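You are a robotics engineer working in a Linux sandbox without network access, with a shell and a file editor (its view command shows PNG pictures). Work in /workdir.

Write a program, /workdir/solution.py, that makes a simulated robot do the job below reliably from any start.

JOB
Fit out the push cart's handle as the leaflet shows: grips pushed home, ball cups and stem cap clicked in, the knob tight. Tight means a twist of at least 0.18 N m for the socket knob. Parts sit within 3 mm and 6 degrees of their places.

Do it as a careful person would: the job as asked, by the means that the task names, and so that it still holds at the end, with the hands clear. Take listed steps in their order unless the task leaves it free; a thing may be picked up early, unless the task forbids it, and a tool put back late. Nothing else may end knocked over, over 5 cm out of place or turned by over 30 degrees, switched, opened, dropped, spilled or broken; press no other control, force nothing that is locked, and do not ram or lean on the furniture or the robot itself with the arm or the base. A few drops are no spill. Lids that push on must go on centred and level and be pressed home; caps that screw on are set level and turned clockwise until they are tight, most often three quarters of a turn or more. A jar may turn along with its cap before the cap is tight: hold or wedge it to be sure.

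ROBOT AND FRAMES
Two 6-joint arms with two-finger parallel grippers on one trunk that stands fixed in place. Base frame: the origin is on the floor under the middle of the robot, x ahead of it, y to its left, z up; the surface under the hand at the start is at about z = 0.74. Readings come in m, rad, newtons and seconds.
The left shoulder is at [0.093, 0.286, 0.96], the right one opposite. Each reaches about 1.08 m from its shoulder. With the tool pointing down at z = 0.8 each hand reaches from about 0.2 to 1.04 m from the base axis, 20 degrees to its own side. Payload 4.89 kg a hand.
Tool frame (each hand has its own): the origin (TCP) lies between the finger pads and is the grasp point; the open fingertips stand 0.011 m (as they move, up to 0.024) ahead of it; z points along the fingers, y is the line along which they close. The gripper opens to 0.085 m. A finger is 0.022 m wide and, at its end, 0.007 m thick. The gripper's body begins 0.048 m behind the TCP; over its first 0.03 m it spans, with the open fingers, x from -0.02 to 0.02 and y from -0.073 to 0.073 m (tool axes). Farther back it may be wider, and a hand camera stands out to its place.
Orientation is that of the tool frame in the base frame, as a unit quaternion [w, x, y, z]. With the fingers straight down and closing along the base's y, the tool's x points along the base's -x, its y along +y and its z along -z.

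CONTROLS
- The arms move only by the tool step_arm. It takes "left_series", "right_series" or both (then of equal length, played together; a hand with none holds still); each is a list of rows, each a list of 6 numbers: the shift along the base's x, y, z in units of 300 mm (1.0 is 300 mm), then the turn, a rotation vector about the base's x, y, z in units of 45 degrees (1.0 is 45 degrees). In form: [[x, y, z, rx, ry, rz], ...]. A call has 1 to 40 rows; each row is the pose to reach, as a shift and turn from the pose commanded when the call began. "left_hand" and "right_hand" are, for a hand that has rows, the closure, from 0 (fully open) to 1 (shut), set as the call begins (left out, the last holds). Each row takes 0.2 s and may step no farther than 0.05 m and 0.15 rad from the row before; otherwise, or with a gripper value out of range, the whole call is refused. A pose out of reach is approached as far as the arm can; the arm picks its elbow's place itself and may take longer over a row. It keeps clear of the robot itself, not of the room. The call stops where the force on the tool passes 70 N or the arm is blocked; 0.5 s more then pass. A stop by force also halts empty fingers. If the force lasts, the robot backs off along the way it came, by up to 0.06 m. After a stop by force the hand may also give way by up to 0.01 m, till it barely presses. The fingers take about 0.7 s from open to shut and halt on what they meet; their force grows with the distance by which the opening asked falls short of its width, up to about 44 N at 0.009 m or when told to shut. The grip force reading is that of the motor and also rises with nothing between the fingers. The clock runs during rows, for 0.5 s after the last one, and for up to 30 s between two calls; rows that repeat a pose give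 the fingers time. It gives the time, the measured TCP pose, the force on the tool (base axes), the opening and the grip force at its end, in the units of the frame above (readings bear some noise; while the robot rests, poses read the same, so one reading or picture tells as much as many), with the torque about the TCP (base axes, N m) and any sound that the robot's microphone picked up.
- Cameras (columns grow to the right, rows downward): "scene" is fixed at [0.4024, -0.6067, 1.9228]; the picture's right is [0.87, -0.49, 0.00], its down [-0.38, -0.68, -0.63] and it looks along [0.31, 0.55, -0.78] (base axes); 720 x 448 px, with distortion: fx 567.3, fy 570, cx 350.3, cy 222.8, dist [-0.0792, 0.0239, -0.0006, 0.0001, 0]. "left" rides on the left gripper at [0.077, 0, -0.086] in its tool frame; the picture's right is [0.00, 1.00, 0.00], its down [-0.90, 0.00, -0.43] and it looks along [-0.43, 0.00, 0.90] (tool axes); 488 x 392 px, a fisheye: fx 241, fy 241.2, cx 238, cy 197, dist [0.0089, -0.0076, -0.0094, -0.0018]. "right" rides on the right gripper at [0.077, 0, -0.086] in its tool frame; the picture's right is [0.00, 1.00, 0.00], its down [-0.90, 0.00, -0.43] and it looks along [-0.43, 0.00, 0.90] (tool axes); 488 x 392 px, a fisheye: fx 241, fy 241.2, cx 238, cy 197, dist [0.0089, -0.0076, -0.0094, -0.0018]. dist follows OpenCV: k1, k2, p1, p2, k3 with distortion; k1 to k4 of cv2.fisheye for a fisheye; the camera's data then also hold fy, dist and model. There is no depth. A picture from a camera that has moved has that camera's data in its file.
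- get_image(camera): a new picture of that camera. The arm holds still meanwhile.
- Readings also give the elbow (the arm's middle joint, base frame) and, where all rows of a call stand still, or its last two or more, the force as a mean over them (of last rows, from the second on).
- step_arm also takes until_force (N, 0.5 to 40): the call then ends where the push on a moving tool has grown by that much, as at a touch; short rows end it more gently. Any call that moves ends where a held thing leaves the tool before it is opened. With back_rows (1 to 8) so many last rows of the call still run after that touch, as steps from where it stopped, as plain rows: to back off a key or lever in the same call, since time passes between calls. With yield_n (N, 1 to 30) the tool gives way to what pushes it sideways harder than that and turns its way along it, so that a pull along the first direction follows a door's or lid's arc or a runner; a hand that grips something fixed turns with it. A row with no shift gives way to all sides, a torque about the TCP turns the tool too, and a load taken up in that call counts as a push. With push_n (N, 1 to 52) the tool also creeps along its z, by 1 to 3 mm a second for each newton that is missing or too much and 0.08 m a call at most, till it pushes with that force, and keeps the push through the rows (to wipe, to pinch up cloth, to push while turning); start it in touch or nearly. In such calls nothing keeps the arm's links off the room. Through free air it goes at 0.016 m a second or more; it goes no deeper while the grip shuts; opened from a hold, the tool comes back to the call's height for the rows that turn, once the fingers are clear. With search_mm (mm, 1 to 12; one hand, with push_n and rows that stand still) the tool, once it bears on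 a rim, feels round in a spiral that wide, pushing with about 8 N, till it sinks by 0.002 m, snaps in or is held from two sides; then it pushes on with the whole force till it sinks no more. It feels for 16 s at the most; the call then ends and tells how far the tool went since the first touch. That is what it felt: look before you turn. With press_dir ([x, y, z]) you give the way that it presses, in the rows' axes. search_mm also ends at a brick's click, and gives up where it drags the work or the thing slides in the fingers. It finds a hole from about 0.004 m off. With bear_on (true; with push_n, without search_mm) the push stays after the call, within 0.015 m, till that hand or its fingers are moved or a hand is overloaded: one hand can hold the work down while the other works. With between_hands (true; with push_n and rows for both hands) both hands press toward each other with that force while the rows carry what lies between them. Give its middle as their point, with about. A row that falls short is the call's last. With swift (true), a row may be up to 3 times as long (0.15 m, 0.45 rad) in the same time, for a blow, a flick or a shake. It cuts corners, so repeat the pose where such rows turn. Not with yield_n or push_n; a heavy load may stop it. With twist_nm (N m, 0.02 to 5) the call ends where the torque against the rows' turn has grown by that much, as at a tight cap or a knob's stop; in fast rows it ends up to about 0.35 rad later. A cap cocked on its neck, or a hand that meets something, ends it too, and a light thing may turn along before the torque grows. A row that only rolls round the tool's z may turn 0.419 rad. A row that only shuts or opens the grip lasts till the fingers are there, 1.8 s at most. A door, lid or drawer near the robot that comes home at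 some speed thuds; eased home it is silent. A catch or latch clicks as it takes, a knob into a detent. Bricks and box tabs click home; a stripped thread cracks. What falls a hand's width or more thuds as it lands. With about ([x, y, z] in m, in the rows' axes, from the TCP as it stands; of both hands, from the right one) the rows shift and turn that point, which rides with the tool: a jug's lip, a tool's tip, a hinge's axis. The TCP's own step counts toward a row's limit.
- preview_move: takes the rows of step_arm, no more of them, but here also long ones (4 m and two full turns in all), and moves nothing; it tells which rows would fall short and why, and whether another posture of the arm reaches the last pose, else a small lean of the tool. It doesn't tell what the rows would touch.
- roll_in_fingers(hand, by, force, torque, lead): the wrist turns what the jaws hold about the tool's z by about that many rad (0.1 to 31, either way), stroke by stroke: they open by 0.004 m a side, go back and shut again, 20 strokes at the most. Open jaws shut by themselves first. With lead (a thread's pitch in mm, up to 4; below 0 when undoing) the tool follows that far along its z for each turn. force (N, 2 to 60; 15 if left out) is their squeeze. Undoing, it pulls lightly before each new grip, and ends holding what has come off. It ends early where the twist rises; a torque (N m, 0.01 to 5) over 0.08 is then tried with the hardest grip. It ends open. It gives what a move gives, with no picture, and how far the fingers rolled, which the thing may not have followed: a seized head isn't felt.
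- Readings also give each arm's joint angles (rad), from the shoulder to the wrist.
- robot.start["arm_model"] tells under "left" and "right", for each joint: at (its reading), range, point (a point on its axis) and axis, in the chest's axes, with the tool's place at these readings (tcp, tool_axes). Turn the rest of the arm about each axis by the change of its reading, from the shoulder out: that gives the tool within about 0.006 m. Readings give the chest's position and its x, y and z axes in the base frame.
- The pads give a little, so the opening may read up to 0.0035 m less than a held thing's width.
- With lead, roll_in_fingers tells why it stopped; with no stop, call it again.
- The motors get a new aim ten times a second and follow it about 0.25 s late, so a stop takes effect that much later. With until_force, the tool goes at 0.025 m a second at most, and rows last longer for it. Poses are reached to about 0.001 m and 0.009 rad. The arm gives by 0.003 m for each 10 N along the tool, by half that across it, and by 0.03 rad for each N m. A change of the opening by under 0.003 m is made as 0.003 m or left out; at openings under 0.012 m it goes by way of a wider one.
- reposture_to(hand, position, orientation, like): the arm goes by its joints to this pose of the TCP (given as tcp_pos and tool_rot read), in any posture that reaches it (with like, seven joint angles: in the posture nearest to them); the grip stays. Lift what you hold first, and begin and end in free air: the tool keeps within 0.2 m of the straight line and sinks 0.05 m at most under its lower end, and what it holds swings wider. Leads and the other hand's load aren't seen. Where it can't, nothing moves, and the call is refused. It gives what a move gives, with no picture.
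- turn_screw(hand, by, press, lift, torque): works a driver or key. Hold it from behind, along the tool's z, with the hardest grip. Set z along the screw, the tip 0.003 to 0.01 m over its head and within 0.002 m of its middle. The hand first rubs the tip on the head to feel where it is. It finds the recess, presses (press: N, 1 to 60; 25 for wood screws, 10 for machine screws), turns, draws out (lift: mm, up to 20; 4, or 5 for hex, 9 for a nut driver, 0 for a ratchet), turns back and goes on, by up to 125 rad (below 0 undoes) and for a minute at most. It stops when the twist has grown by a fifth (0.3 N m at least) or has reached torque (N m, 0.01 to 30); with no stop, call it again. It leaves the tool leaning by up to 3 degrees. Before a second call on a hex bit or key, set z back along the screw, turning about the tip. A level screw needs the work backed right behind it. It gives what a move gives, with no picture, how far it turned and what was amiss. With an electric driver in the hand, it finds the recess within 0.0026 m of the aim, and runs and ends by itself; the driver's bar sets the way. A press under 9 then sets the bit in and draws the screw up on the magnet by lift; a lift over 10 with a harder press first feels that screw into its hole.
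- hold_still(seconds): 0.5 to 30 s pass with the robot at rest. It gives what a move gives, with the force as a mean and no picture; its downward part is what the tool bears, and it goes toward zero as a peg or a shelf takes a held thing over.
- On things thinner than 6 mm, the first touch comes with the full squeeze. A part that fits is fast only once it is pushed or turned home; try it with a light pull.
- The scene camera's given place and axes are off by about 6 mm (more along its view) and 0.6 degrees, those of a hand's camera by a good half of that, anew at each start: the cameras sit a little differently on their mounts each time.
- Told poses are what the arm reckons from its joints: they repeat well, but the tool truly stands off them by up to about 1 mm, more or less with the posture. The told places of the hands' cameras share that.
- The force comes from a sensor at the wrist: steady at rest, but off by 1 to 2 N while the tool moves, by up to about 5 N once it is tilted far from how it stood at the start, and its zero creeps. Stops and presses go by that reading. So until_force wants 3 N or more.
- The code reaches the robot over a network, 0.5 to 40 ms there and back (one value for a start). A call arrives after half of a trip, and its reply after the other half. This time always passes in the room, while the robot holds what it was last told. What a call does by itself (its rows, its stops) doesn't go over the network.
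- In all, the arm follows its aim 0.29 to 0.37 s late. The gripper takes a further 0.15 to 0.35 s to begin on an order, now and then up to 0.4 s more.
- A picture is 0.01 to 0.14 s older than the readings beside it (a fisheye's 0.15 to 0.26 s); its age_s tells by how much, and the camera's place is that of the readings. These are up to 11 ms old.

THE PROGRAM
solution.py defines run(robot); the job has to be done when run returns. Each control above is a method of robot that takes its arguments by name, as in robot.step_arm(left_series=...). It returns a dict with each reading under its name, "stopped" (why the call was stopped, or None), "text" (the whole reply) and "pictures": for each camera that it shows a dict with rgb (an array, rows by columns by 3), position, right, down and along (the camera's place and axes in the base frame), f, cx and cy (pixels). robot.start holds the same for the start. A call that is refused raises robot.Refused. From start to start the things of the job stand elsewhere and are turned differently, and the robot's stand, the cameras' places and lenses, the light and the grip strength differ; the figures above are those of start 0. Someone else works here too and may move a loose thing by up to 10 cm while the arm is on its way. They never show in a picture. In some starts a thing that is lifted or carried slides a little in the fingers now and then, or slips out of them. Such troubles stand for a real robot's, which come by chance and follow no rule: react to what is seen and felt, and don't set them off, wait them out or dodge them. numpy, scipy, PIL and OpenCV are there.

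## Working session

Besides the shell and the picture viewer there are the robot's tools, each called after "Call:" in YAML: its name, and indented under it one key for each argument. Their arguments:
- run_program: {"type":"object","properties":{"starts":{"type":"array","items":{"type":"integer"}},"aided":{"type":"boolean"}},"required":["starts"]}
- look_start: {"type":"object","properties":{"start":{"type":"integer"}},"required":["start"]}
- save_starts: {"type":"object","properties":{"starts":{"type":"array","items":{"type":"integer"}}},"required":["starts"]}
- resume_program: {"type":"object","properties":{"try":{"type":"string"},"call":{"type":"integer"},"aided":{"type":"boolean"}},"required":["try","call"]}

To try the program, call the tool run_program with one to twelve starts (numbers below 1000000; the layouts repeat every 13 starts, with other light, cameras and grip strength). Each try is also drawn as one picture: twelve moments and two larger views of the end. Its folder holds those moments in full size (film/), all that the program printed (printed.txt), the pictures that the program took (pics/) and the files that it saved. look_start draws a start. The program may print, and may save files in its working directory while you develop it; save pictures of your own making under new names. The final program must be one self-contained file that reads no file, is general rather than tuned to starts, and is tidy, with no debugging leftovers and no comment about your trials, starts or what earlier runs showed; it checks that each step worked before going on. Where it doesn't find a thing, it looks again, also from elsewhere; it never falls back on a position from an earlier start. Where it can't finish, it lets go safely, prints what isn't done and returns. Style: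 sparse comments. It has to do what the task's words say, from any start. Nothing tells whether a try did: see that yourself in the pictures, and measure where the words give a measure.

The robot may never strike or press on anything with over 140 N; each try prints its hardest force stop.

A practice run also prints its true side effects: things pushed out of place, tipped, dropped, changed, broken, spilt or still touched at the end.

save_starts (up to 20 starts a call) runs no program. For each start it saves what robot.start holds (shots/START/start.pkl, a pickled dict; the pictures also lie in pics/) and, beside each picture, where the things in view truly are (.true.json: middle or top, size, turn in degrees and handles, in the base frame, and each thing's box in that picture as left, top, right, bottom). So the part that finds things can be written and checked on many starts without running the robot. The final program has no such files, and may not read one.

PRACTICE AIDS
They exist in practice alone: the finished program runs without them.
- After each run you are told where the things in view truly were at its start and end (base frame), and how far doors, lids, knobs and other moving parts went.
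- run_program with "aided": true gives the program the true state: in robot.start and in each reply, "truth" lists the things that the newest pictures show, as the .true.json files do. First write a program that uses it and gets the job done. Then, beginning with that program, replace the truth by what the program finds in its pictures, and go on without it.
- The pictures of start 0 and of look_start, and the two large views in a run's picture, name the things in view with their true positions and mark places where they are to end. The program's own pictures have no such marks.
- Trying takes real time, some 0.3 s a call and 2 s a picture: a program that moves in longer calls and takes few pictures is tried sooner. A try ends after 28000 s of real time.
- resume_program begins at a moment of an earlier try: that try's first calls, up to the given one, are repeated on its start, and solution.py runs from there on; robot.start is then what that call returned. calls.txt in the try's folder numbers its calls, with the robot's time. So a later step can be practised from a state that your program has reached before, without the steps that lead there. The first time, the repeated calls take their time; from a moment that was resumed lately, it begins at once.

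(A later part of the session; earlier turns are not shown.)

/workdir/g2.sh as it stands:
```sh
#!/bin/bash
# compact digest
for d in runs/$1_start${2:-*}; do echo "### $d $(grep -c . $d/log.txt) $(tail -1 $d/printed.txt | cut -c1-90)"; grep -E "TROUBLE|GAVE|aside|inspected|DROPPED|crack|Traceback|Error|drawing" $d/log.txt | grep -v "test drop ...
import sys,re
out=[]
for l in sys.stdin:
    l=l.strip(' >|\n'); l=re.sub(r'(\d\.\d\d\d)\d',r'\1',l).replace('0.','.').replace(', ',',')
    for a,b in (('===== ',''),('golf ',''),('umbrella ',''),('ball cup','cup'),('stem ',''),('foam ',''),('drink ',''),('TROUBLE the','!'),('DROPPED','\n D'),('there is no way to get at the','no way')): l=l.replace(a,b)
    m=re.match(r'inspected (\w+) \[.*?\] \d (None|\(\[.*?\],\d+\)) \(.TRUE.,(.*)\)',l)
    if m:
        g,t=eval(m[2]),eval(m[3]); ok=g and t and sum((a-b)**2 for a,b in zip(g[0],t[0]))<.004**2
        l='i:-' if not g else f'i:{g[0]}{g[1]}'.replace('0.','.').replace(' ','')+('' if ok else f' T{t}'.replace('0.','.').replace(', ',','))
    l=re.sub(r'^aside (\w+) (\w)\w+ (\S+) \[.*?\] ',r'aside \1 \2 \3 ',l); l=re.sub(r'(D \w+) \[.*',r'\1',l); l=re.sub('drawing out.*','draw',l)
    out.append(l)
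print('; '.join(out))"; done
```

Call:
run_program:
  starts: [71,72,73,74,75,76,77,78,79,80,81,82]
  aided: true

```text
start 71: the program ran to its end; ended at 945 s after 463 calls; force stops 0; side effects: none; picture: runs/024_start71/film.png
truly, at the start (base frame, m): foam grip middle [0.68, 0.146, 0.756], turned -105.0 degrees; foam grip middle [0.686, -0.011, 0.756], turned -103.0 degrees; golf ball middle [0.934, 0.48, 0.77], turned -70.0 degrees; golf ball middle [0.953, 0.425, 0.77], turned -70.0 degrees; golf ball middle [0.973, 0.37, 0.77], turned -70.0 degrees; golf tee middle [0.938, -0.192, 0.772], turned -97.0 degrees; golf tee middle [0.934, -0.228, 0.772], turned -97.0 degrees; golf tee middle [0.929, -0.264, 0.772], turned -97.0 degrees; score pencil middle [0.924, -0.299, 0.789], turned -97.0 degrees; club brush middle [0.942, -0.15, 0.793], turned -97.0 degrees; console lid middle [0.774, 0.444, 0.752], turned -101.0 degrees; drink holder middle [0.671, 0.444, 0.768], turned -89.0 degrees; umbrella socket middle [0.861, -0.228, 0.758], turned -90.0 degrees; umbrella tube middle [0.746, -0.197, 0.795], turned -127.0 degrees; stem cap middle [0.707, 0.24, 0.747], turned -91.0 degrees; ball cup middle [0.854, 0.509, 0.751], turned -106.0 degrees
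truly, at the end (base frame, m): foam grip middle [0.753, 0.196, 0.791], turned 90.0 degrees; foam grip middle [0.753, -0.016, 0.791], turned -90.0 degrees; golf ball middle [0.809, 0.09, 0.817], turned -56.0 degrees; golf ball middle [0.809, 0.03, 0.817], turned -86.0 degrees; golf ball middle [0.809, 0.15, 0.817], turned -116.0 degrees; golf tee middle [0.868, 0.077, 0.795], turned -132.0 degrees; golf tee middle [0.868, 0.049, 0.795], turned -67.0 degrees; golf tee middle [0.869, 0.021, 0.795], turned 0.0 degrees; score pencil middle [0.869, -0.006, 0.812], turned -84.0 degrees; club brush middle [0.805, -0.007, 0.816], turned -37.0 degrees; console lid middle [0.866, 0.144, 0.795], turned 90.0 degrees; drink holder middle [0.855, 0.251, 0.77], turned -90.0 degrees; umbrella socket middle [0.855, -0.071, 0.808], turned -90.0 degrees; umbrella tube middle [0.855, -0.095, 0.857], turned -112.0 degrees; stem cap middle [0.755, 0.09, 0.817], turned -106.0 degrees; ball cup middle [0.809, 0.03, 0.791], turned -137.0 degrees
The handle is fitted out.

start 72: the program ran to its end; ended at 1232 s after 589 calls; force stops 0; side effects: none; picture: runs/024_start72/film.png
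truly, at the start (base frame, m): foam grip middle [0.64, 0.141, 0.756], turned -83.0 degrees; foam grip middle [0.695, -0.06, 0.756], turned -81.0 degrees; golf ball middle [0.932, 0.476, 0.77], turned -98.0 degrees; golf ball middle [0.923, 0.419, 0.77], turned -98.0 degrees; golf ball middle [0.914, 0.362, 0.77], turned -98.0 degrees; golf tee middle [0.932, -0.126, 0.772], turned -92.0 degrees; golf tee middle [0.931, -0.162, 0.772], turned -92.0 degrees; golf tee middle [0.929, -0.198, 0.772], turned -92.0 degrees; score pencil middle [0.927, -0.233, 0.789], turned -92.0 degrees; club brush middle [0.932, -0.084, 0.793], turned -92.0 degrees; console lid middle [0.76, 0.489, 0.752], turned -84.0 degrees; drink holder middle [0.765, 0.34, 0.768], turned -84.0 degrees; umbrella socket middle [0.852, -0.15, 0.758], turned -93.0 degrees; umbrella tube middle [0.756, -0.159, 0.795], turned -87.0 degrees; stem cap middle [0.657, 0.267, 0.747], turned -75.0 degrees; ball cup middle [0.835, 0.502, 0.751], turned -98.0 degrees
truly, at the end (base frame, m): foam grip middle [0.753, 0.196, 0.791], turned 90.0 degrees; foam grip middle [0.753, -0.016, 0.791], turned -90.0 degrees; golf ball middle [0.809, 0.09, 0.817], turned -159.0 degrees; golf ball middle [0.809, 0.03, 0.817], turned 170.0 degrees; golf ball middle [0.809, 0.15, 0.817], turned -144.0 degrees; golf tee middle [0.87, 0.078, 0.795], turned -107.0 degrees; golf tee middle [0.87, 0.05, 0.795], turned -45.0 degrees; golf tee middle [0.87, 0.023, 0.795], turned 28.0 degrees; score pencil middle [0.869, -0.006, 0.812], turned -100.0 degrees; club brush middle [0.805, -0.006, 0.816], turned -37.0 degrees; console lid middle [0.865, 0.144, 0.795], turned 90.0 degrees; drink holder middle [0.855, 0.251, 0.77],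 turned -90.0 degrees; umbrella socket middle [0.855, -0.071, 0.808], turned -90.0 degrees; umbrella tube middle [0.855, -0.095, 0.857], turned -120.0 degrees; stem cap middle [0.755, 0.09, 0.817], turned -90.0 degrees; ball cup middle [0.809, 0.03, 0.791], turned -127.0 degrees
The handle is fitted out.

start 73: the program ran to its end; ended at 1013 s after 494 calls; force stops 0; side effects: none; picture: runs/024_start73/film.png
truly, at the start (base frame, m): foam grip middle [0.797, 0.275, 0.756], turned -74.0 degrees; foam grip middle [0.681, 0.034, 0.756], turned -69.0 degrees; golf ball middle [0.911, 0.479, 0.77], turned -87.0 degrees; golf ball middle [0.915, 0.421, 0.77], turned -87.0 degrees; golf ball middle [0.918, 0.363, 0.77], turned -87.0 degrees; golf tee middle [0.923, -0.163, 0.772], turned -82.0 degrees; golf tee middle [0.928, -0.199, 0.772], turned -82.0 degrees; golf tee middle [0.933, -0.234, 0.772], turned -82.0 degrees; score pencil middle [0.937, -0.269, 0.789], turned -82.0 degrees; club brush middle [0.915, -0.121, 0.793], turned -82.0 degrees; console lid middle [0.781, 0.416, 0.752], turned -92.0 degrees; drink holder middle [0.673, 0.413, 0.768], turned -97.0 degrees; umbrella socket middle [0.821, -0.229, 0.758], turned -66.0 degrees; umbrella tube middle [0.694, -0.245, 0.795], turned -75.0 degrees; stem cap middle [0.689, 0.193, 0.747], turned -64.0 degrees; ball cup middle [0.807, 0.507, 0.751], turned -98.0 degrees
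truly, at the end (base frame, m): foam grip middle [0.753, 0.196, 0.791], turned -90.0 degrees; foam grip middle [0.753, -0.016, 0.791], turned 90.0 degrees; golf ball middle [0.809, 0.09, 0.817], turned -147.0 degrees; golf ball middle [0.809, 0.03, 0.817], turned 168.0 degrees; golf ball middle [0.809, 0.15, 0.817], turned -132.0 degrees; golf tee middle [0.87, 0.077, 0.795], turned -113.0 degrees; golf tee middle [0.87, 0.051, 0.795], turned 23.0 degrees; golf tee middle [0.869, 0.021, 0.795], turned 22.0 degrees; score pencil middle [0.869, -0.006, 0.812], turned -66.0 degrees; club brush middle [0.805, -0.007, 0.816], turned -7.0 degrees; console lid middle [0.867, 0.144, 0.795], turned 90.0 degrees; drink holder middle [0.855, 0.251, 0.77], turned -90.0 degrees; umbrella socket middle [0.855, -0.071, 0.808], turned -90.0 degrees; umbrella tube middle [0.855, -0.094, 0.857], turned -63.0 degrees; stem cap middle [0.755, 0.09, 0.817], turned -65.0 degrees; ball cup middle [0.809, 0.03, 0.791], turned -126.0 degrees
The handle is fitted out.

start 74: the program did not end by itself; ended at 34 s after 23 calls; force stops 0; side effects: none; picture: runs/024_start74/film.png
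truly, at the start (base frame, m): foam grip middle [0.688, 0.171, 0.756], turned -97.0 degrees; foam grip middle [0.68, 0.021, 0.756], turned -64.0 degrees; golf ball middle [1.004, 0.427, 0.77], turned -127.0 degrees; golf ball middle [0.969, 0.38, 0.77], turned -127.0 degrees; golf ball middle [0.934, 0.334, 0.77], turned -127.0 degrees; golf tee middle [0.921, -0.202, 0.772], turned -87.0 degrees; golf tee middle [0.922, -0.238, 0.772], turned -87.0 degrees; golf tee middle [0.924, -0.274, 0.772], turned -87.0 degrees; score pencil middle [0.925, -0.309, 0.789], turned -87.0 degrees; club brush middle [0.917, -0.159, 0.793], turned -87.0 degrees; console lid middle [0.777, 0.407, 0.752], turned -100.0 degrees; drink holder middle [0.685, 0.402, 0.768], turned -90.0 degrees; umbrella socket middle [0.772, -0.133, 0.758], turned -73.0 degrees; umbrella tube middle [0.758, -0.295, 0.795], turned -112.0 degrees; stem cap middle [0.686, 0.304, 0.747], turned -60.0 degrees; ball cup middle [0.844, 0.507, 0.751], turned -83.0 degrees
truly, at the end (base frame, m): foam grip middle [0.688, 0.171, 0.756], turned -97.0 degrees; foam grip middle [0.68, 0.021, 0.756], turned -64.0 degrees; golf ball middle [1.004, 0.427, 0.77], turned -127.0 degrees; golf ball middle [0.969, 0.38, 0.77], turned -127.0 degrees; golf ball middle [0.934, 0.334, 0.77], turned -127.0 degrees; golf tee middle [0.921, -0.202, 0.772], turned -87.0 degrees; golf tee middle [0.922, -0.238, 0.772], turned -87.0 degrees; golf tee middle [0.924, -0.274, 0.772], turned -87.0 degrees; score pencil middle [0.925, -0.309, 0.789], turned -87.0 degrees; club brush middle [0.917, -0.159, 0.793], turned -87.0 degrees; console lid middle [0.777, 0.407, 0.752], turned -100.0 degrees; drink holder middle [0.685,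 0.402, 0.768], turned -90.0 degrees; umbrella socket middle [0.772, -0.133, 0.758], turned -73.0 degrees; umbrella tube middle [0.758, -0.295, 0.795], turned -112.0 degrees; stem cap middle [0.686, 0.304, 0.747], turned -60.0 degrees; ball cup middle [0.844, 0.507, 0.751], turned -83.0 degrees

start 75: the program ran to its end; ended at 1389 s after 667 calls; force stops 0; side effects: none; picture: runs/024_start75/film.png
truly, at the start (base frame, m): foam grip middle [0.694, 0.141, 0.756], turned -95.0 degrees; foam grip middle [0.674, -0.051, 0.756], turned -84.0 degrees; golf ball middle [1.001, 0.413, 0.77], turned -86.0 degrees; golf ball middle [1.006, 0.355, 0.77], turned -86.0 degrees; golf ball middle [1.01, 0.297, 0.77], turned -86.0 degrees; golf tee middle [0.945, -0.194, 0.772], turned -85.0 degrees; golf tee middle [0.948, -0.23, 0.772], turned -85.0 degrees; golf tee middle [0.952, -0.266, 0.772], turned -85.0 degrees; score pencil middle [0.954, -0.301, 0.789], turned -84.0 degrees; club brush middle [0.94, -0.152, 0.793], turned -84.0 degrees; console lid middle [0.729, 0.459, 0.752], turned -121.0 degrees; drink holder middle [0.738, 0.32, 0.768], turned -88.0 degrees; umbrella socket middle [0.846, -0.273, 0.758], turned -63.0 degrees; umbrella tube middle [0.758, -0.144, 0.795], turned -57.0 degrees; stem cap middle [0.655, 0.323, 0.747], turned -86.0 degrees; ball cup middle [0.928, 0.469, 0.751], turned -129.0 degrees
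truly, at the end (base frame, m): foam grip middle [0.753, -0.016, 0.791], turned -90.0 degrees; foam grip middle [0.753, 0.196, 0.791], turned 90.0 degrees; golf ball middle [0.809, 0.09, 0.817], turned -56.0 degrees; golf ball middle [0.809, 0.03, 0.817], turned -86.0 degrees; golf ball middle [0.809, 0.15, 0.817], turned -131.0 degrees; golf tee middle [0.868, 0.077, 0.795], turned -99.0 degrees; golf tee middle [0.869, 0.049, 0.795], turned 7.0 degrees; score pencil middle [0.869, -0.007, 0.812], turned -2.0 degrees; club brush middle [0.805, -0.007, 0.816], turned -25.0 degrees; console lid middle [0.866, 0.144, 0.795], turned 90.0 degrees; drink holder middle [0.856, 0.251, 0.77], turned -90.0 degrees; umbrella socket middle [0.855, -0.071, 0.808], turned -90.0 degrees; umbrella tube middle [0.854, -0.094, 0.857], turned -58.0 degrees; stem cap middle [0.755, 0.09, 0.817], turned -99.0 degrees; ball cup middle [0.809, 0.03, 0.791], turned -159.0 degrees; ball cup middle [0.809, 0.09, 0.791], turned -89.0 degrees
The handle is fitted out.

start 76: the program ran to its end; ended at 1101 s after 534 calls; force stops 0; side effects: none; picture: runs/024_start76/film.png
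truly, at the start (base frame, m): foam grip middle [0.676, 0.186, 0.756], turned -99.0 degrees; foam grip middle [0.667, -0.012, 0.756], turned -81.0 degrees; golf ball middle [0.948, 0.471, 0.77], turned -85.0 degrees; golf ball middle [0.953, 0.413, 0.77], turned -85.0 degrees; golf ball middle [0.958, 0.355, 0.77], turned -85.0 degrees; golf tee middle [0.943, -0.164, 0.772], turned -100.0 degrees; golf tee middle [0.937, -0.2, 0.772], turned -100.0 degrees; golf tee middle [0.931, -0.235, 0.772], turned -100.0 degrees; score pencil middle [0.924, -0.27, 0.789], turned -100.0 degrees; club brush middle [0.949, -0.122, 0.793], turned -100.0 degrees; console lid middle [0.737, 0.337, 0.752], turned -87.0 degrees; drink holder middle [0.673, 0.458, 0.768], turned -71.0 degrees; umbrella socket middle [0.8, -0.227, 0.758], turned -109.0 degrees; umbrella tube middle [0.721, -0.156, 0.795], turned -91.0 degrees; stem cap middle [0.676, 0.311, 0.747], turned -91.0 degrees; ball cup middle [0.85, 0.524, 0.751], turned -110.0 degrees
truly, at the end (base frame, m): foam grip middle [0.753, 0.196, 0.791], turned -90.0 degrees; foam grip middle [0.753, -0.016, 0.791], turned 90.0 degrees; golf ball middle [0.809, 0.09, 0.817], turned -145.0 degrees; golf ball middle [0.809, 0.03, 0.817], turned 171.0 degrees; golf ball middle [0.809, 0.15, 0.817], turned -130.0 degrees; golf tee middle [0.869, 0.078, 0.795], turned -99.0 degrees; golf tee middle [0.87, 0.05, 0.795], turned -70.0 degrees; golf tee middle [0.869, 0.023, 0.795], turned 12.0 degrees; score pencil middle [0.869, -0.006, 0.812], turned -98.0 degrees; club brush middle [0.805, -0.006, 0.816], turned -24.0 degrees; console lid middle [0.866, 0.145, 0.795], turned 90.0 degrees; drink holder middle [0.855, 0.251, 0.77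], turned -90.0 degrees; umbrella socket middle [0.855, -0.07, 0.808], turned -90.0 degrees; umbrella tube middle [0.855, -0.094, 0.857], turned -87.0 degrees; stem cap middle [0.755, 0.09, 0.817], turned -96.0 degrees; ball cup middle [0.809, 0.03, 0.791], turned -140.0 degrees
The handle is fitted out.

start 77: the program ran to its end; ended at 915 s after 455 calls; force stops 0; side effects: none; picture: runs/024_start77/film.png
truly, at the start (base frame, m): foam grip middle [0.679, 0.166, 0.756], turned -111.0 degrees; foam grip middle [0.705, 0.0, 0.756], turned -80.0 degrees; golf ball middle [0.95, 0.485, 0.77], turned -94.0 degrees; golf ball middle [0.946, 0.427, 0.77], turned -94.0 degrees; golf ball middle [0.942, 0.369, 0.77], turned -94.0 degrees; golf tee middle [0.915, -0.084, 0.772], turned -81.0 degrees; golf tee middle [0.921, -0.119, 0.772], turned -81.0 degrees; golf tee middle [0.926, -0.155, 0.772], turned -81.0 degrees; score pencil middle [0.93, -0.19, 0.789], turned -81.0 degrees; club brush middle [0.907, -0.042, 0.793], turned -81.0 degrees; console lid middle [0.717, 0.46, 0.752], turned -90.0 degrees; drink holder middle [0.749, 0.322, 0.768], turned -86.0 degrees; umbrella socket middle [0.834, -0.244, 0.758], turned -99.0 degrees; umbrella tube middle [0.734, -0.269, 0.795], turned -121.0 degrees; stem cap middle [0.673, 0.325, 0.747], turned -77.0 degrees; ball cup middle [0.8, 0.543, 0.751], turned -57.0 degrees
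truly, at the end (base frame, m): foam grip middle [0.753, 0.196, 0.791], turned 90.0 degrees; foam grip middle [0.753, -0.016, 0.791], turned -90.0 degrees; golf ball middle [0.809, 0.09, 0.817], turned -138.0 degrees; golf ball middle [0.809, 0.03, 0.817], turned 176.0 degrees; golf ball middle [0.809, 0.15, 0.817], turned -138.0 degrees; golf tee middle [0.87, 0.078, 0.795], turned -112.0 degrees; golf tee middle [0.869, 0.048, 0.795], turned 22.0 degrees; golf tee middle [0.869, 0.022, 0.795], turned 24.0 degrees; score pencil middle [0.869, -0.006, 0.812], turned -51.0 degrees; club brush middle [0.805, -0.006, 0.816], turned 9.0 degrees; console lid middle [0.867, 0.145, 0.795], turned 90.0 degrees; drink holder middle [0.855, 0.251, 0.77], turned -90.0 degrees; umbrella socket middle [0.855, -0.07, 0.808], turned -90.0 degrees; umbrella tube middle [0.855, -0.094, 0.857], turned -106.0 degrees; stem cap middle [0.755, 0.09, 0.817], turned -89.0 degrees; ball cup middle [0.809, 0.03, 0.791], turned -87.0 degrees
The handle is fitted out.

start 78: the program ran to its end; ended at 940 s after 470 calls; force stops 0; side effects: none; picture: runs/024_start78/film.png
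truly, at the start (base frame, m): foam grip middle [0.72, 0.267, 0.756], turned -89.0 degrees; foam grip middle [0.665, 0.103, 0.756], turned -57.0 degrees; golf ball middle [0.942, 0.435, 0.77], turned -86.0 degrees; golf ball middle [0.946, 0.377, 0.77], turned -86.0 degrees; golf ball middle [0.95, 0.319, 0.77], turned -86.0 degrees; golf tee middle [0.938, -0.14, 0.772], turned -65.0 degrees; golf tee middle [0.954, -0.172, 0.772], turned -65.0 degrees; golf tee middle [0.969, -0.205, 0.772], turned -65.0 degrees; score pencil middle [0.982, -0.237, 0.789], turned -65.0 degrees; club brush middle [0.919, -0.102, 0.793], turned -65.0 degrees; console lid middle [0.772, 0.462, 0.752], turned -93.0 degrees; drink holder middle [0.67, 0.393, 0.768], turned -78.0 degrees; umbrella socket middle [0.838, -0.156, 0.758], turned -116.0 degrees; umbrella tube middle [0.746, -0.277, 0.795], turned -98.0 degrees; stem cap middle [0.658, 0.238, 0.747], turned -56.0 degrees; ball cup middle [0.908, 0.513, 0.751], turned -106.0 degrees
truly, at the end (base frame, m): foam grip middle [0.753, 0.196, 0.791], turned -90.0 degrees; foam grip middle [0.753, -0.016, 0.791], turned 90.0 degrees; golf ball middle [0.809, 0.09, 0.817], turned -131.0 degrees; golf ball middle [0.809, 0.03, 0.817], turned -86.0 degrees; golf ball middle [0.809, 0.15, 0.817], turned -131.0 degrees; golf tee middle [0.869, 0.078, 0.795], turned -110.0 degrees; golf tee middle [0.869, 0.051, 0.795], turned 24.0 degrees; golf tee middle [0.869, 0.021, 0.795], turned 24.0 degrees; score pencil middle [0.869, -0.006, 0.812], turned -50.0 degrees; club brush middle [0.805, -0.006, 0.816], turned 10.0 degrees; console lid middle [0.867, 0.144, 0.795], turned 90.0 degrees; drink holder middle [0.855, 0.251, 0.77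], turned -90.0 degrees; umbrella socket middle [0.855, -0.071, 0.808], turned -89.0 degrees; umbrella tube middle [0.856, -0.095, 0.857], turned -83.0 degrees; stem cap middle [0.755, 0.09, 0.817], turned -70.0 degrees; ball cup middle [0.809, 0.03, 0.791], turned -136.0 degrees
The handle is fitted out.

start 79: the program ran to its end; ended at 916 s after 459 calls; force stops 0; side effects: none; picture: runs/024_start79/film.png
truly, at the start (base frame, m): foam grip middle [0.685, 0.16, 0.756], turned -99.0 degrees; foam grip middle [0.664, -0.038, 0.756], turned -60.0 degrees; golf ball middle [0.92, 0.521, 0.77], turned -89.0 degrees; golf ball middle [0.921, 0.463, 0.77], turned -89.0 degrees; golf ball middle [0.922, 0.405, 0.77], turned -89.0 degrees; golf tee middle [0.984, -0.223, 0.772], turned -114.0 degrees; golf tee middle [0.969, -0.256, 0.772], turned -114.0 degrees; golf tee middle [0.954, -0.289, 0.772], turned -114.0 degrees; score pencil middle [0.939, -0.321, 0.789], turned -114.0 degrees; club brush middle [1.0, -0.184, 0.793], turned -114.0 degrees; console lid middle [0.772, 0.395, 0.752], turned -89.0 degrees; drink holder middle [0.657, 0.427, 0.768], turned -89.0 degrees; umbrella socket middle [0.86, -0.166, 0.758], turned -111.0 degrees; umbrella tube middle [0.774, -0.138, 0.795], turned -87.0 degrees; stem cap middle [0.657, 0.261, 0.747], turned -83.0 degrees; ball cup middle [0.77, 0.492, 0.751], turned -54.0 degrees
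truly, at the end (base frame, m): foam grip middle [0.753, 0.196, 0.791], turned 90.0 degrees; foam grip middle [0.753, -0.016, 0.791], turned -90.0 degrees; golf ball middle [0.809, 0.09, 0.817], turned -134.0 degrees; golf ball middle [0.809, 0.03, 0.817], turned -179.0 degrees; golf ball middle [0.809, 0.15, 0.817], turned -148.0 degrees; golf tee middle [0.87, 0.078, 0.795], turned -112.0 degrees; golf tee middle [0.87, 0.05, 0.795], turned -69.0 degrees; golf tee middle [0.869, 0.021, 0.795], turned 19.0 degrees; score pencil middle [0.869, -0.006, 0.812], turned -98.0 degrees; club brush middle [0.805, -0.006, 0.816], turned -55.0 degrees; console lid middle [0.866, 0.145, 0.795], turned 90.0 degrees; drink holder middle [0.855, 0.251, 0.771], turned -90.0 degrees; umbrella socket middle [0.855, -0.07, 0.808], turned -90.0 degrees; umbrella tube middle [0.855, -0.094, 0.857], turned -88.0 degrees; stem cap middle [0.755, 0.09, 0.817], turned -93.0 degrees; ball cup middle [0.809, 0.03, 0.791], turned -87.0 degrees
The handle is fitted out.

start 80: the program ran to its end; ended at 2692 s after 1252 calls; force stops 0; side effects: none; picture: runs/024_start80/film.png
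truly, at the start (base frame, m): foam grip middle [0.659, 0.149, 0.756], turned -90.0 degrees; foam grip middle [0.701, -0.045, 0.756], turned -68.0 degrees; golf ball middle [1.005, 0.506, 0.77], turned -124.0 degrees; golf ball middle [0.972, 0.459, 0.77], turned -124.0 degrees; golf ball middle [0.939, 0.411, 0.77], turned -124.0 degrees; golf tee middle [0.913, -0.153, 0.772], turned -87.0 degrees; golf tee middle [0.915, -0.189, 0.772], turned -87.0 degrees; golf tee middle [0.916, -0.225, 0.772], turned -87.0 degrees; score pencil middle [0.917, -0.261, 0.789], turned -87.0 degrees; club brush middle [0.909, -0.111, 0.793], turned -87.0 degrees; console lid middle [0.709, 0.476, 0.752], turned -74.0 degrees; drink holder middle [0.756, 0.323, 0.768], turned -65.0 degrees; umbrella socket middle [0.824, -0.211, 0.758], turned -75.0 degrees; umbrella tube middle [0.734, -0.228, 0.795], turned -70.0 degrees; stem cap middle [0.718, 0.22, 0.747], turned -65.0 degrees; ball cup middle [0.803, 0.51, 0.751], turned -120.0 degrees
truly, at the end (base frame, m): foam grip middle [0.753, 0.196, 0.791], turned 90.0 degrees; foam grip middle [0.753, -0.016, 0.791], turned 90.0 degrees; golf ball middle [0.809, 0.09, 0.817], turned -155.0 degrees; golf ball middle [0.809, 0.03, 0.817], turned 176.0 degrees; golf ball middle [0.809, 0.15, 0.806], turned 12.0 degrees; golf tee middle [0.87, 0.078, 0.795], turned -102.0 degrees; golf tee middle [0.87, 0.051, 0.795], turned 18.0 degrees; golf tee middle [0.869, 0.023, 0.795], turned 17.0 degrees; score pencil middle [0.869, -0.006, 0.812], turned -72.0 degrees; club brush middle [0.805, -0.007, 0.816], turned -27.0 degrees; console lid middle [0.72, 0.465, 0.752], turned -90.0 degrees; drink holder middle [0.855, 0.251, 0.77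], turned -90.0 degrees; umbrella socket middle [0.854, -0.071, 0.808], turned -92.0 degrees; umbrella tube middle [0.854, -0.095, 0.857], turned -56.0 degrees; stem cap middle [0.755, 0.09, 0.817], turned -82.0 degrees; ball cup middle [0.809, 0.03, 0.791], turned -150.0 degrees
The handle is fitted out.

start 81: the program ran to its end; ended at 945 s after 464 calls; force stops 0; side effects: none; picture: runs/024_start81/film.png
truly, at the start (base frame, m): foam grip middle [0.669, 0.115, 0.756], turned -87.0 degrees; foam grip middle [0.646, -0.015, 0.756], turned -102.0 degrees; golf ball middle [0.99, 0.457, 0.77], turned -63.0 degrees; golf ball middle [1.016, 0.405, 0.77], turned -63.0 degrees; golf ball middle [1.043, 0.354, 0.77], turned -63.0 degrees; golf tee middle [0.919, -0.135, 0.772], turned -96.0 degrees; golf tee middle [0.916, -0.17, 0.772], turned -96.0 degrees; golf tee middle [0.912, -0.206, 0.772], turned -96.0 degrees; score pencil middle [0.907, -0.241, 0.789], turned -96.0 degrees; club brush middle [0.922, -0.092, 0.793], turned -96.0 degrees; console lid middle [0.778, 0.43, 0.752], turned -89.0 degrees; drink holder middle [0.671, 0.421, 0.768], turned -105.0 degrees; umbrella socket middle [0.75, -0.198, 0.758], turned -109.0 degrees; umbrella tube middle [0.637, -0.245, 0.795], turned -93.0 degrees; stem cap middle [0.667, 0.202, 0.747], turned -99.0 degrees; ball cup middle [0.854, 0.522, 0.751], turned -105.0 degrees
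truly, at the end (base frame, m): foam grip middle [0.753, 0.196, 0.791], turned 90.0 degrees; foam grip middle [0.753, -0.016, 0.791], turned -90.0 degrees; golf ball middle [0.809, 0.09, 0.817], turned -64.0 degrees; golf ball middle [0.809, 0.03, 0.817], turned -79.0 degrees; golf ball middle [0.809, 0.15, 0.817], turned -108.0 degrees; golf tee middle [0.868, 0.078, 0.795], turned -111.0 degrees; golf tee middle [0.87, 0.049, 0.795], turned -67.0 degrees; golf tee middle [0.869, 0.023, 0.795], turned 24.0 degrees; score pencil middle [0.869, -0.007, 0.812], turned -82.0 degrees; club brush middle [0.805, -0.006, 0.816], turned -21.0 degrees; console lid middle [0.866, 0.144, 0.795], turned 90.0 degrees; drink holder middle [0.855, 0.251, 0.77], turned -90.0 degrees; umbrella socket middle [0.855, -0.07, 0.808], turned -90.0 degrees; umbrella tube middle [0.855, -0.094, 0.857], turned -78.0 degrees; stem cap middle [0.755, 0.09, 0.817], turned -97.0 degrees; ball cup middle [0.809, 0.03, 0.791], turned -151.0 degrees
The handle is fitted out.

start 82: the program ran to its end; ended at 1521 s after 669 calls; force stops 0; side effects: none; picture: runs/024_start82/film.png
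truly, at the start (base frame, m): foam grip middle [0.69, 0.152, 0.756], turned -102.0 degrees; foam grip middle [0.678, 0.016, 0.756], turned -70.0 degrees; golf ball middle [0.964, 0.406, 0.77], turned -93.0 degrees; golf ball middle [0.961, 0.348, 0.77], turned -93.0 degrees; golf ball middle [0.957, 0.29, 0.77], turned -93.0 degrees; golf tee middle [0.93, -0.172, 0.772], turned -104.0 degrees; golf tee middle [0.921, -0.207, 0.772], turned -104.0 degrees; golf tee middle [0.913, -0.242, 0.772], turned -104.0 degrees; score pencil middle [0.903, -0.276, 0.789], turned -103.0 degrees; club brush middle [0.938, -0.13, 0.793], turned -103.0 degrees; console lid middle [0.775, 0.419, 0.752], turned -92.0 degrees; drink holder middle [0.68, 0.426, 0.768], turned -92.0 degrees; umbrella socket middle [0.805, -0.159, 0.758], turned -80.0 degrees; umbrella tube middle [0.751, -0.26, 0.795], turned -61.0 degrees; stem cap middle [0.735, 0.31, 0.747], turned -73.0 degrees; ball cup middle [0.758, 0.532, 0.751], turned -92.0 degrees
truly, at the end (base frame, m): foam grip middle [0.753, -0.016, 0.791], turned -90.0 degrees; foam grip middle [0.753, 0.196, 0.791], turned -90.0 degrees; golf ball middle [0.809, 0.09, 0.817], turned -153.0 degrees; golf ball middle [0.809, 0.03, 0.817], turned 177.0 degrees; golf ball middle [0.809, 0.15, 0.817], turned -137.0 degrees; golf tee middle [0.868, 0.078, 0.795], turned -68.0 degrees; golf tee middle [0.869, 0.05, 0.795], turned -74.0 degrees; golf tee middle [0.869, 0.021, 0.795], turned -93.0 degrees; score pencil middle [0.869, -0.006, 0.812], turned -82.0 degrees; club brush middle [0.805, -0.006, 0.816], turned -27.0 degrees; console lid middle [0.866, 0.145, 0.795], turned 90.0 degrees; drink holder middle [0.855, 0.251, 0.77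], turned -90.0 degrees; umbrella socket middle [0.855, -0.07, 0.808], turned -90.0 degrees; umbrella tube middle [0.855, -0.094, 0.857], turned -42.0 degrees; stem cap middle [0.755, 0.09, 0.817], turned -88.0 degrees; ball cup middle [0.809, 0.03, 0.791], turned -117.0 degrees
The handle is fitted out.
```

```bash
cd /workdir; tail -30 runs/024_start74/log.txt | cut -c1-200; ./g2.sh 024
```

```text
1 l 11 {left_hand: 0.0, right_hand: 0.0} t 2.9 [0.8001, 0.4003, 0.9693] F [0.0, -0.2, 0.2] M [0.02, 0.0, 0.01] w 0.0853 0.0
2 look left
3 look right
4 l 10 {left_hand: 0.0, right_hand: 0.0} t 6.0 [0.8337, 0.1237, 0.9] F [0.1, 0.3, 0.1] M [-0.05, 0.02, 0.01] w 0.0853 0.0
5 look left
6 look right
7 l 13 {left_hand: 0.0, right_hand: 0.0} t 9.3 [0.8339, 0.1135, 0.8907] F [0.6, 0.3, 0.3] M [-0.04, 0.07, 0.0] w 0.0853 0.1
8 look left
9 look right
10 l 15 {left_hand: 0.0, right_hand: 0.0} t 12.9 [0.8735, 0.1145, 0.8895] F [-0.6, 0.5, 0.5] M [-0.07, -0.02, -0.05] w 0.0853 0.1
11 look left
12 l 16 {left_hand: 0.0, right_hand: 0.0} t 16.8 [0.7928, 0.1933, 0.8904] F [0.5, -0.3, 0.2] M [0.04, 0.07, -0.01] w 0.0853 0.1
13 look left
   >   calibrate [0.84 0.83 0.93 0.9 ] [0.85 0.83 0.92 0.88]
   > calibration left [0.8088, 0.0905, 0.7899] [ 4.6   1.34 -0.04 -1.58  5.72 -3.99]
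14 l 14 {left_hand: 0.0, right_hand: 0.0} t 23.2 [0.9207, 0.4192, 0.9193] F [-0.2, 0.3, 0.6] M [-0.05, 0.0, -0.04] w 0.0853 0.0
15 look right
16 look left
17 l 13 {left_hand: 0.0, right_hand: 0.0} t 26.4 [0.7205, 0.379, 0.9302] F [0.8, 0.1, -0.2] M [0.0, 0.11, 0.0] w 0.0853 0.0
18 look right
19 look left
20 l 15 {left_hand: 0.0, right_hand: 0.0} t 30.1 [0.7205, 0.3789, 0.9302] F [0.5, 0.1, -0.1] M [-0.01, 0.07, 0.0] w 0.0853 0.0
21 look right
22 l 16 {left_hand: 0.0, right_hand: 0.0} t 34.0 [0.7205, 0.3791, 0.9302] F [0.7, 0.3, 0.1] M [-0.03, 0.09, 0.01] w 0.0853 0.0
23 look right
   >   calibrate [0.86 0.8  0.89 0.85] [0.85 0.82 0.89 0.85]
   > calibration right [0.8077, 0.09, 0.7887] [ 3.25  2.4  -0.66 -6.59  7.    4.19]
### runs/024_start71 743 The handle is fitted out.

 D holder; i:[.741,.417,.767]0
### runs/024_start72 998 The handle is fitted out.
aside holder l 15.0 [0,0] 0; aside tube r 15.0 [0,0] 0; ! part left the fingers; i:[.808,.384,.752]0; draw; i:-; ! tube does not sit in its place; i:-; i:[.715,-.109,.764]97 T([.717,-.111,.757],88); i:-; i:-; i:-; i:-; aside tube r 15.0 [-45,52] 0
### runs/024_start73 795 The handle is fitted out.
aside knob r .1 [0,0] 0; i:[.675,.328,.767]0; ! holder has moved; 
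 D tube; i:[.812,-.153,.795]0
### runs/024_start74 27 

### runs/024_start75 1142 The handle is fitted out.
aside holder l 15.0 [0,0] 0; aside grip r 7.5 [0,0] 0; aside tube r 15.0 [0,0] 0; i:[.944,.23,.751]0 T([.809,.03,.791],0); ! cup has moved; i:[.808,.09,.818]0; 
 D tee; i:-; i:-; i:-; i:-; i:-; i:-; i:-; i:-; GAVE UP no tee was found; 
 D pencil; i:[.982,-.19,.743]90 T([.985,-.186,.743],90); aside pencil r .2 [-35,55] 0; ! pencil has moved; aside pencil r .9 [-35,55] 0; i:[.73,-.104,.743]90
### runs/024_start76 868 The handle is fitted out.
aside tube r 15.0 [0,0] 0; i:[.665,.23,.747]0; ! cap has moved; 
 D cap; i:[.677,.194,.747]0; 
 D tube; i:[.787,-.118,.795]0
### runs/024_start77 728 The handle is fitted out.
aside holder l 15.0 [0,0] 0; aside grip l 6.2 [0,0] 0
### runs/024_start78 766 The handle is fitted out.
i:[.869,.02,.795]2; 
 D holder; i:[.782,.345,.767]0; draw
### runs/024_start79 729 The handle is fitted out.
aside tube r 15.0 [-15,-15] 0
### runs/024_start80 2121 The handle is fitted out.
aside holder l 15.0 [0,0] 0; 
 D grip; i:[.715,.324,.756]0; 
 D cup; i:-; i:-; GAVE UP no cup was found; i:[.809,.089,.818]0; i:-; ! ball does not sit in its place; i:[.809,.149,.807]0; i:-; ! ball does not sit in its place; i:-; i:-; i:-; i:-; i:-; i:[.809,.149,.807]0; i:-; ! ball does not sit in its place; i:-; i:-; i:-; i:-; i:-; i:-; i:[.809,.149,.807]0; 
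 D ball; i:-; i:-; i:-; i:-; i:-; i:-; i:-; i:-; i:-; i:-; GAVE UP no ball was found; ! lid did not go in; ! lid did not go in; ! lid did not go in; ! lid did not go in; ! lid did not go in; aside lid l 15.0 [0,0] 0; aside lid l 15.0 [0,0] 0; aside lid l 15.0 [0,0] 0; aside lid l 15.0 [0,0] 0; aside lid l 15.0 [0,0] 0; aside lid l 15.0 [0,0] 0; aside lid l 15.0 [0,0] 0; GAVE UP the lid did not go in
### runs/024_start81 742 The handle is fitted out.
aside knob r 7.1 [0,0] 0; i:[.809,.089,.818]0; i:[.869,.048,.796]6
### runs/024_start82 1174 The handle is fitted out.
aside grip r 7.2 [0,0] 0; 
 D cup; i:[.839,.178,.799]1 T([.809,.03,.791],0); i:[.808,.089,.816]0; 
 D tee; i:[.863,-.084,.794]94; i:-; aside tee r .6 [-35,59] 0; i:-; i:-; i:-; i:[.863,-.085,.791]106; ! tee has moved; i:-; i:-; i:-; i:-; i:[.854,-.089,.793]86; aside tee r 2.6 [0,4] 90; i:[.697,-.18,.743]86; i:[.868,.02,.794]2; 
 D holder; i:[.867,.268,.767]0
```

View /workdir/runs/024_start80/film.png

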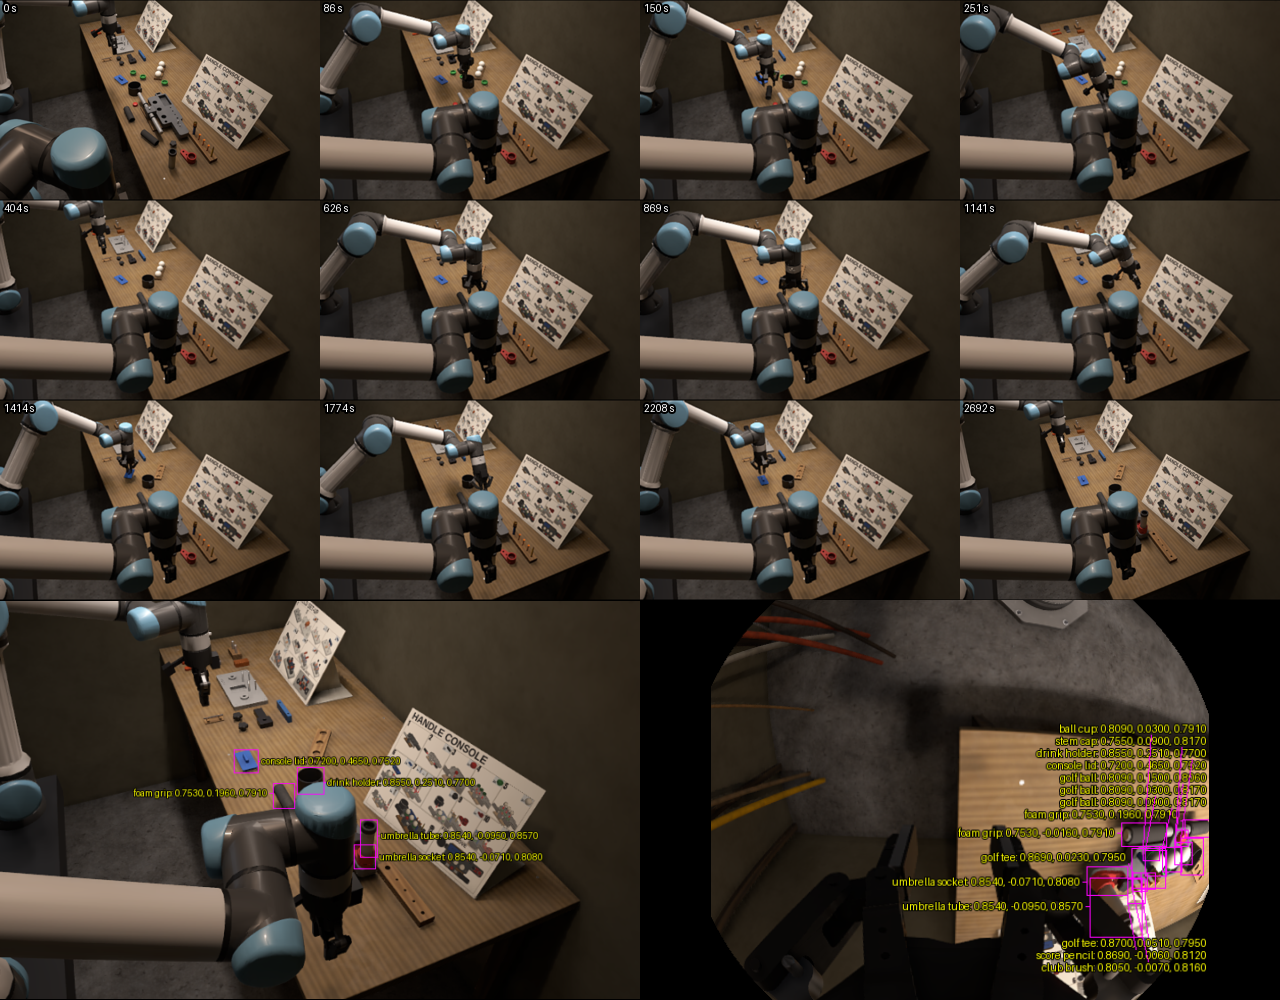

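```bash
cd /workdir && ls -la runs/024_start74 runs/024_start74/pics | head -50; cat runs/024_start74/printed.txt | tail -20; tail -5 runs/024_start74/calls.txt | cut -c1-200; free -m; nproc; for d in runs/024_start*; do stat -c '%y %n' $d/log.txt; done
```

```text
runs/024_start74:
total 1264
drwxr-xr-x   4 agent agent    4096 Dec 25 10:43 .
drwxr-xr-x 131 agent agent    4096 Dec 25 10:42 ..
-rw-r--r--   1 agent agent     433 Jan  1  1970 calls.txt
drwxr-xr-x   2 agent agent    4096 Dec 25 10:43 film
-rw-r--r--   1 agent agent 1143092 Jan  1  1970 film.png
-rw-r--r--   1 agent agent    1608 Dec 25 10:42 log.txt
drwxr-xr-x   2 agent agent    4096 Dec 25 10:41 pics
-rw-r--r--   1 agent agent       0 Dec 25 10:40 printed.txt
-rw-r--r--   1 agent agent  119992 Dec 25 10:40 solution.py

runs/024_start74/pics:
total 4644
drwxr-xr-x 2 agent agent   4096 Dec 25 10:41 .
drwxr-xr-x 4 agent agent   4096 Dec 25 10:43 ..
-rw-r--r-- 1 agent agent    270 Jan  1  1970 000_left.json
-rw-r--r-- 1 agent agent 267322 Jan  1  1970 000_left.png
-rw-r--r-- 1 agent agent    273 Jan  1  1970 000_right.json
-rw-r--r-- 1 agent agent 233889 Jan  1  1970 000_right.png
-rw-r--r-- 1 agent agent    277 Jan  1  1970 000_scene.json
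-rw-r--r-- 1 agent agent 523744 Jan  1  1970 000_scene.png
-rw-r--r-- 1 agent agent    270 Jan  1  1970 002_left.json
-rw-r--r-- 1 agent agent 278366 Jan  1  1970 002_left.png
-rw-r--r-- 1 agent agent    273 Jan  1  1970 003_right.json
-rw-r--r-- 1 agent agent 239456 Jan  1  1970 003_right.png
-rw-r--r-- 1 agent agent    273 Jan  1  1970 006_left.json
-rw-r--r-- 1 agent agent 274760 Jan  1  1970 006_left.png
-rw-r--r-- 1 agent agent    274 Jan  1  1970 007_right.json
-rw-r--r-- 1 agent agent 224753 Jan  1  1970 007_right.png
-rw-r--r-- 1 agent agent    274 Jan  1  1970 009_left.json
-rw-r--r-- 1 agent agent 273148 Jan  1  1970 009_left.png
-rw-r--r-- 1 agent agent    278 Jan  1  1970 010_right.json
-rw-r--r-- 1 agent agent 231197 Jan  1  1970 010_right.png
-rw-r--r-- 1 agent agent    276 Jan  1  1970 013_left.json
-rw-r--r-- 1 agent agent 270971 Jan  1  1970 013_left.png
-rw-r--r-- 1 agent agent    275 Jan  1  1970 015_left.json
-rw-r--r-- 1 agent agent 278216 Jan  1  1970 015_left.png
-rw-r--r-- 1 agent agent    278 Jan  1  1970 018_right.json
-rw-r--r-- 1 agent agent 249557 Jan  1  1970 018_right.png
-rw-r--r-- 1 agent agent    273 Jan  1  1970 019_left.json
-rw-r--r-- 1 agent agent 270563 Jan  1  1970 019_left.png
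-rw-r--r-- 1 agent agent    279 Jan  1  1970 021_right.json
-rw-r--r-- 1 agent agent 237108 Jan  1  1970 021_right.png
-rw-r--r-- 1 agent agent    270 Jan  1  1970 022_left.json
-rw-r--r-- 1 agent agent 274582 Jan  1  1970 022_left.png
-rw-r--r-- 1 agent agent    278 Jan  1  1970 025_right.json
-rw-r--r-- 1 agent agent 260126 Jan  1  1970 025_right.png
-rw-r--r-- 1 agent agent    277 Jan  1  1970 027_right.json
-rw-r--r-- 1 agent agent 253984 Jan  1  1970 027_right.png
19 26.5 s get_image
20 30.1 s step_arm
21 30.1 s get_image
22 34.0 s step_arm
23 34.0 s get_image
               total        used        free      shared  buff/cache   available
Mem:            3984         361        3345          13         521        3623
Swap:              0           0           0
2
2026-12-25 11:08:07.303627919 +0000 runs/024_start71/log.txt
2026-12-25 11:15:13.692111139 +0000 runs/024_start72/log.txt
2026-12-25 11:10:26.712754486 +0000 runs/024_start73/log.txt
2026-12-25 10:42:07.887562145 +0000 runs/024_start74/log.txt
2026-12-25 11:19:02.175655540 +0000 runs/024_start75/log.txt
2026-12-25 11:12:16.084711905 +0000 runs/024_start76/log.txt
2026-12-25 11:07:16.467054692 +0000 runs/024_start77/log.txt
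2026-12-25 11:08:06.991627906 +0000 runs/024_start78/log.txt
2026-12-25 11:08:04.066049637 +0000 runs/024_start79/log.txt
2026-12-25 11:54:17.127744746 +0000 runs/024_start80/log.txt
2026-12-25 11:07:54.837872067 +0000 runs/024_start81/log.txt
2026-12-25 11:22:30.136186348 +0000 runs/024_start82/log.txt
```

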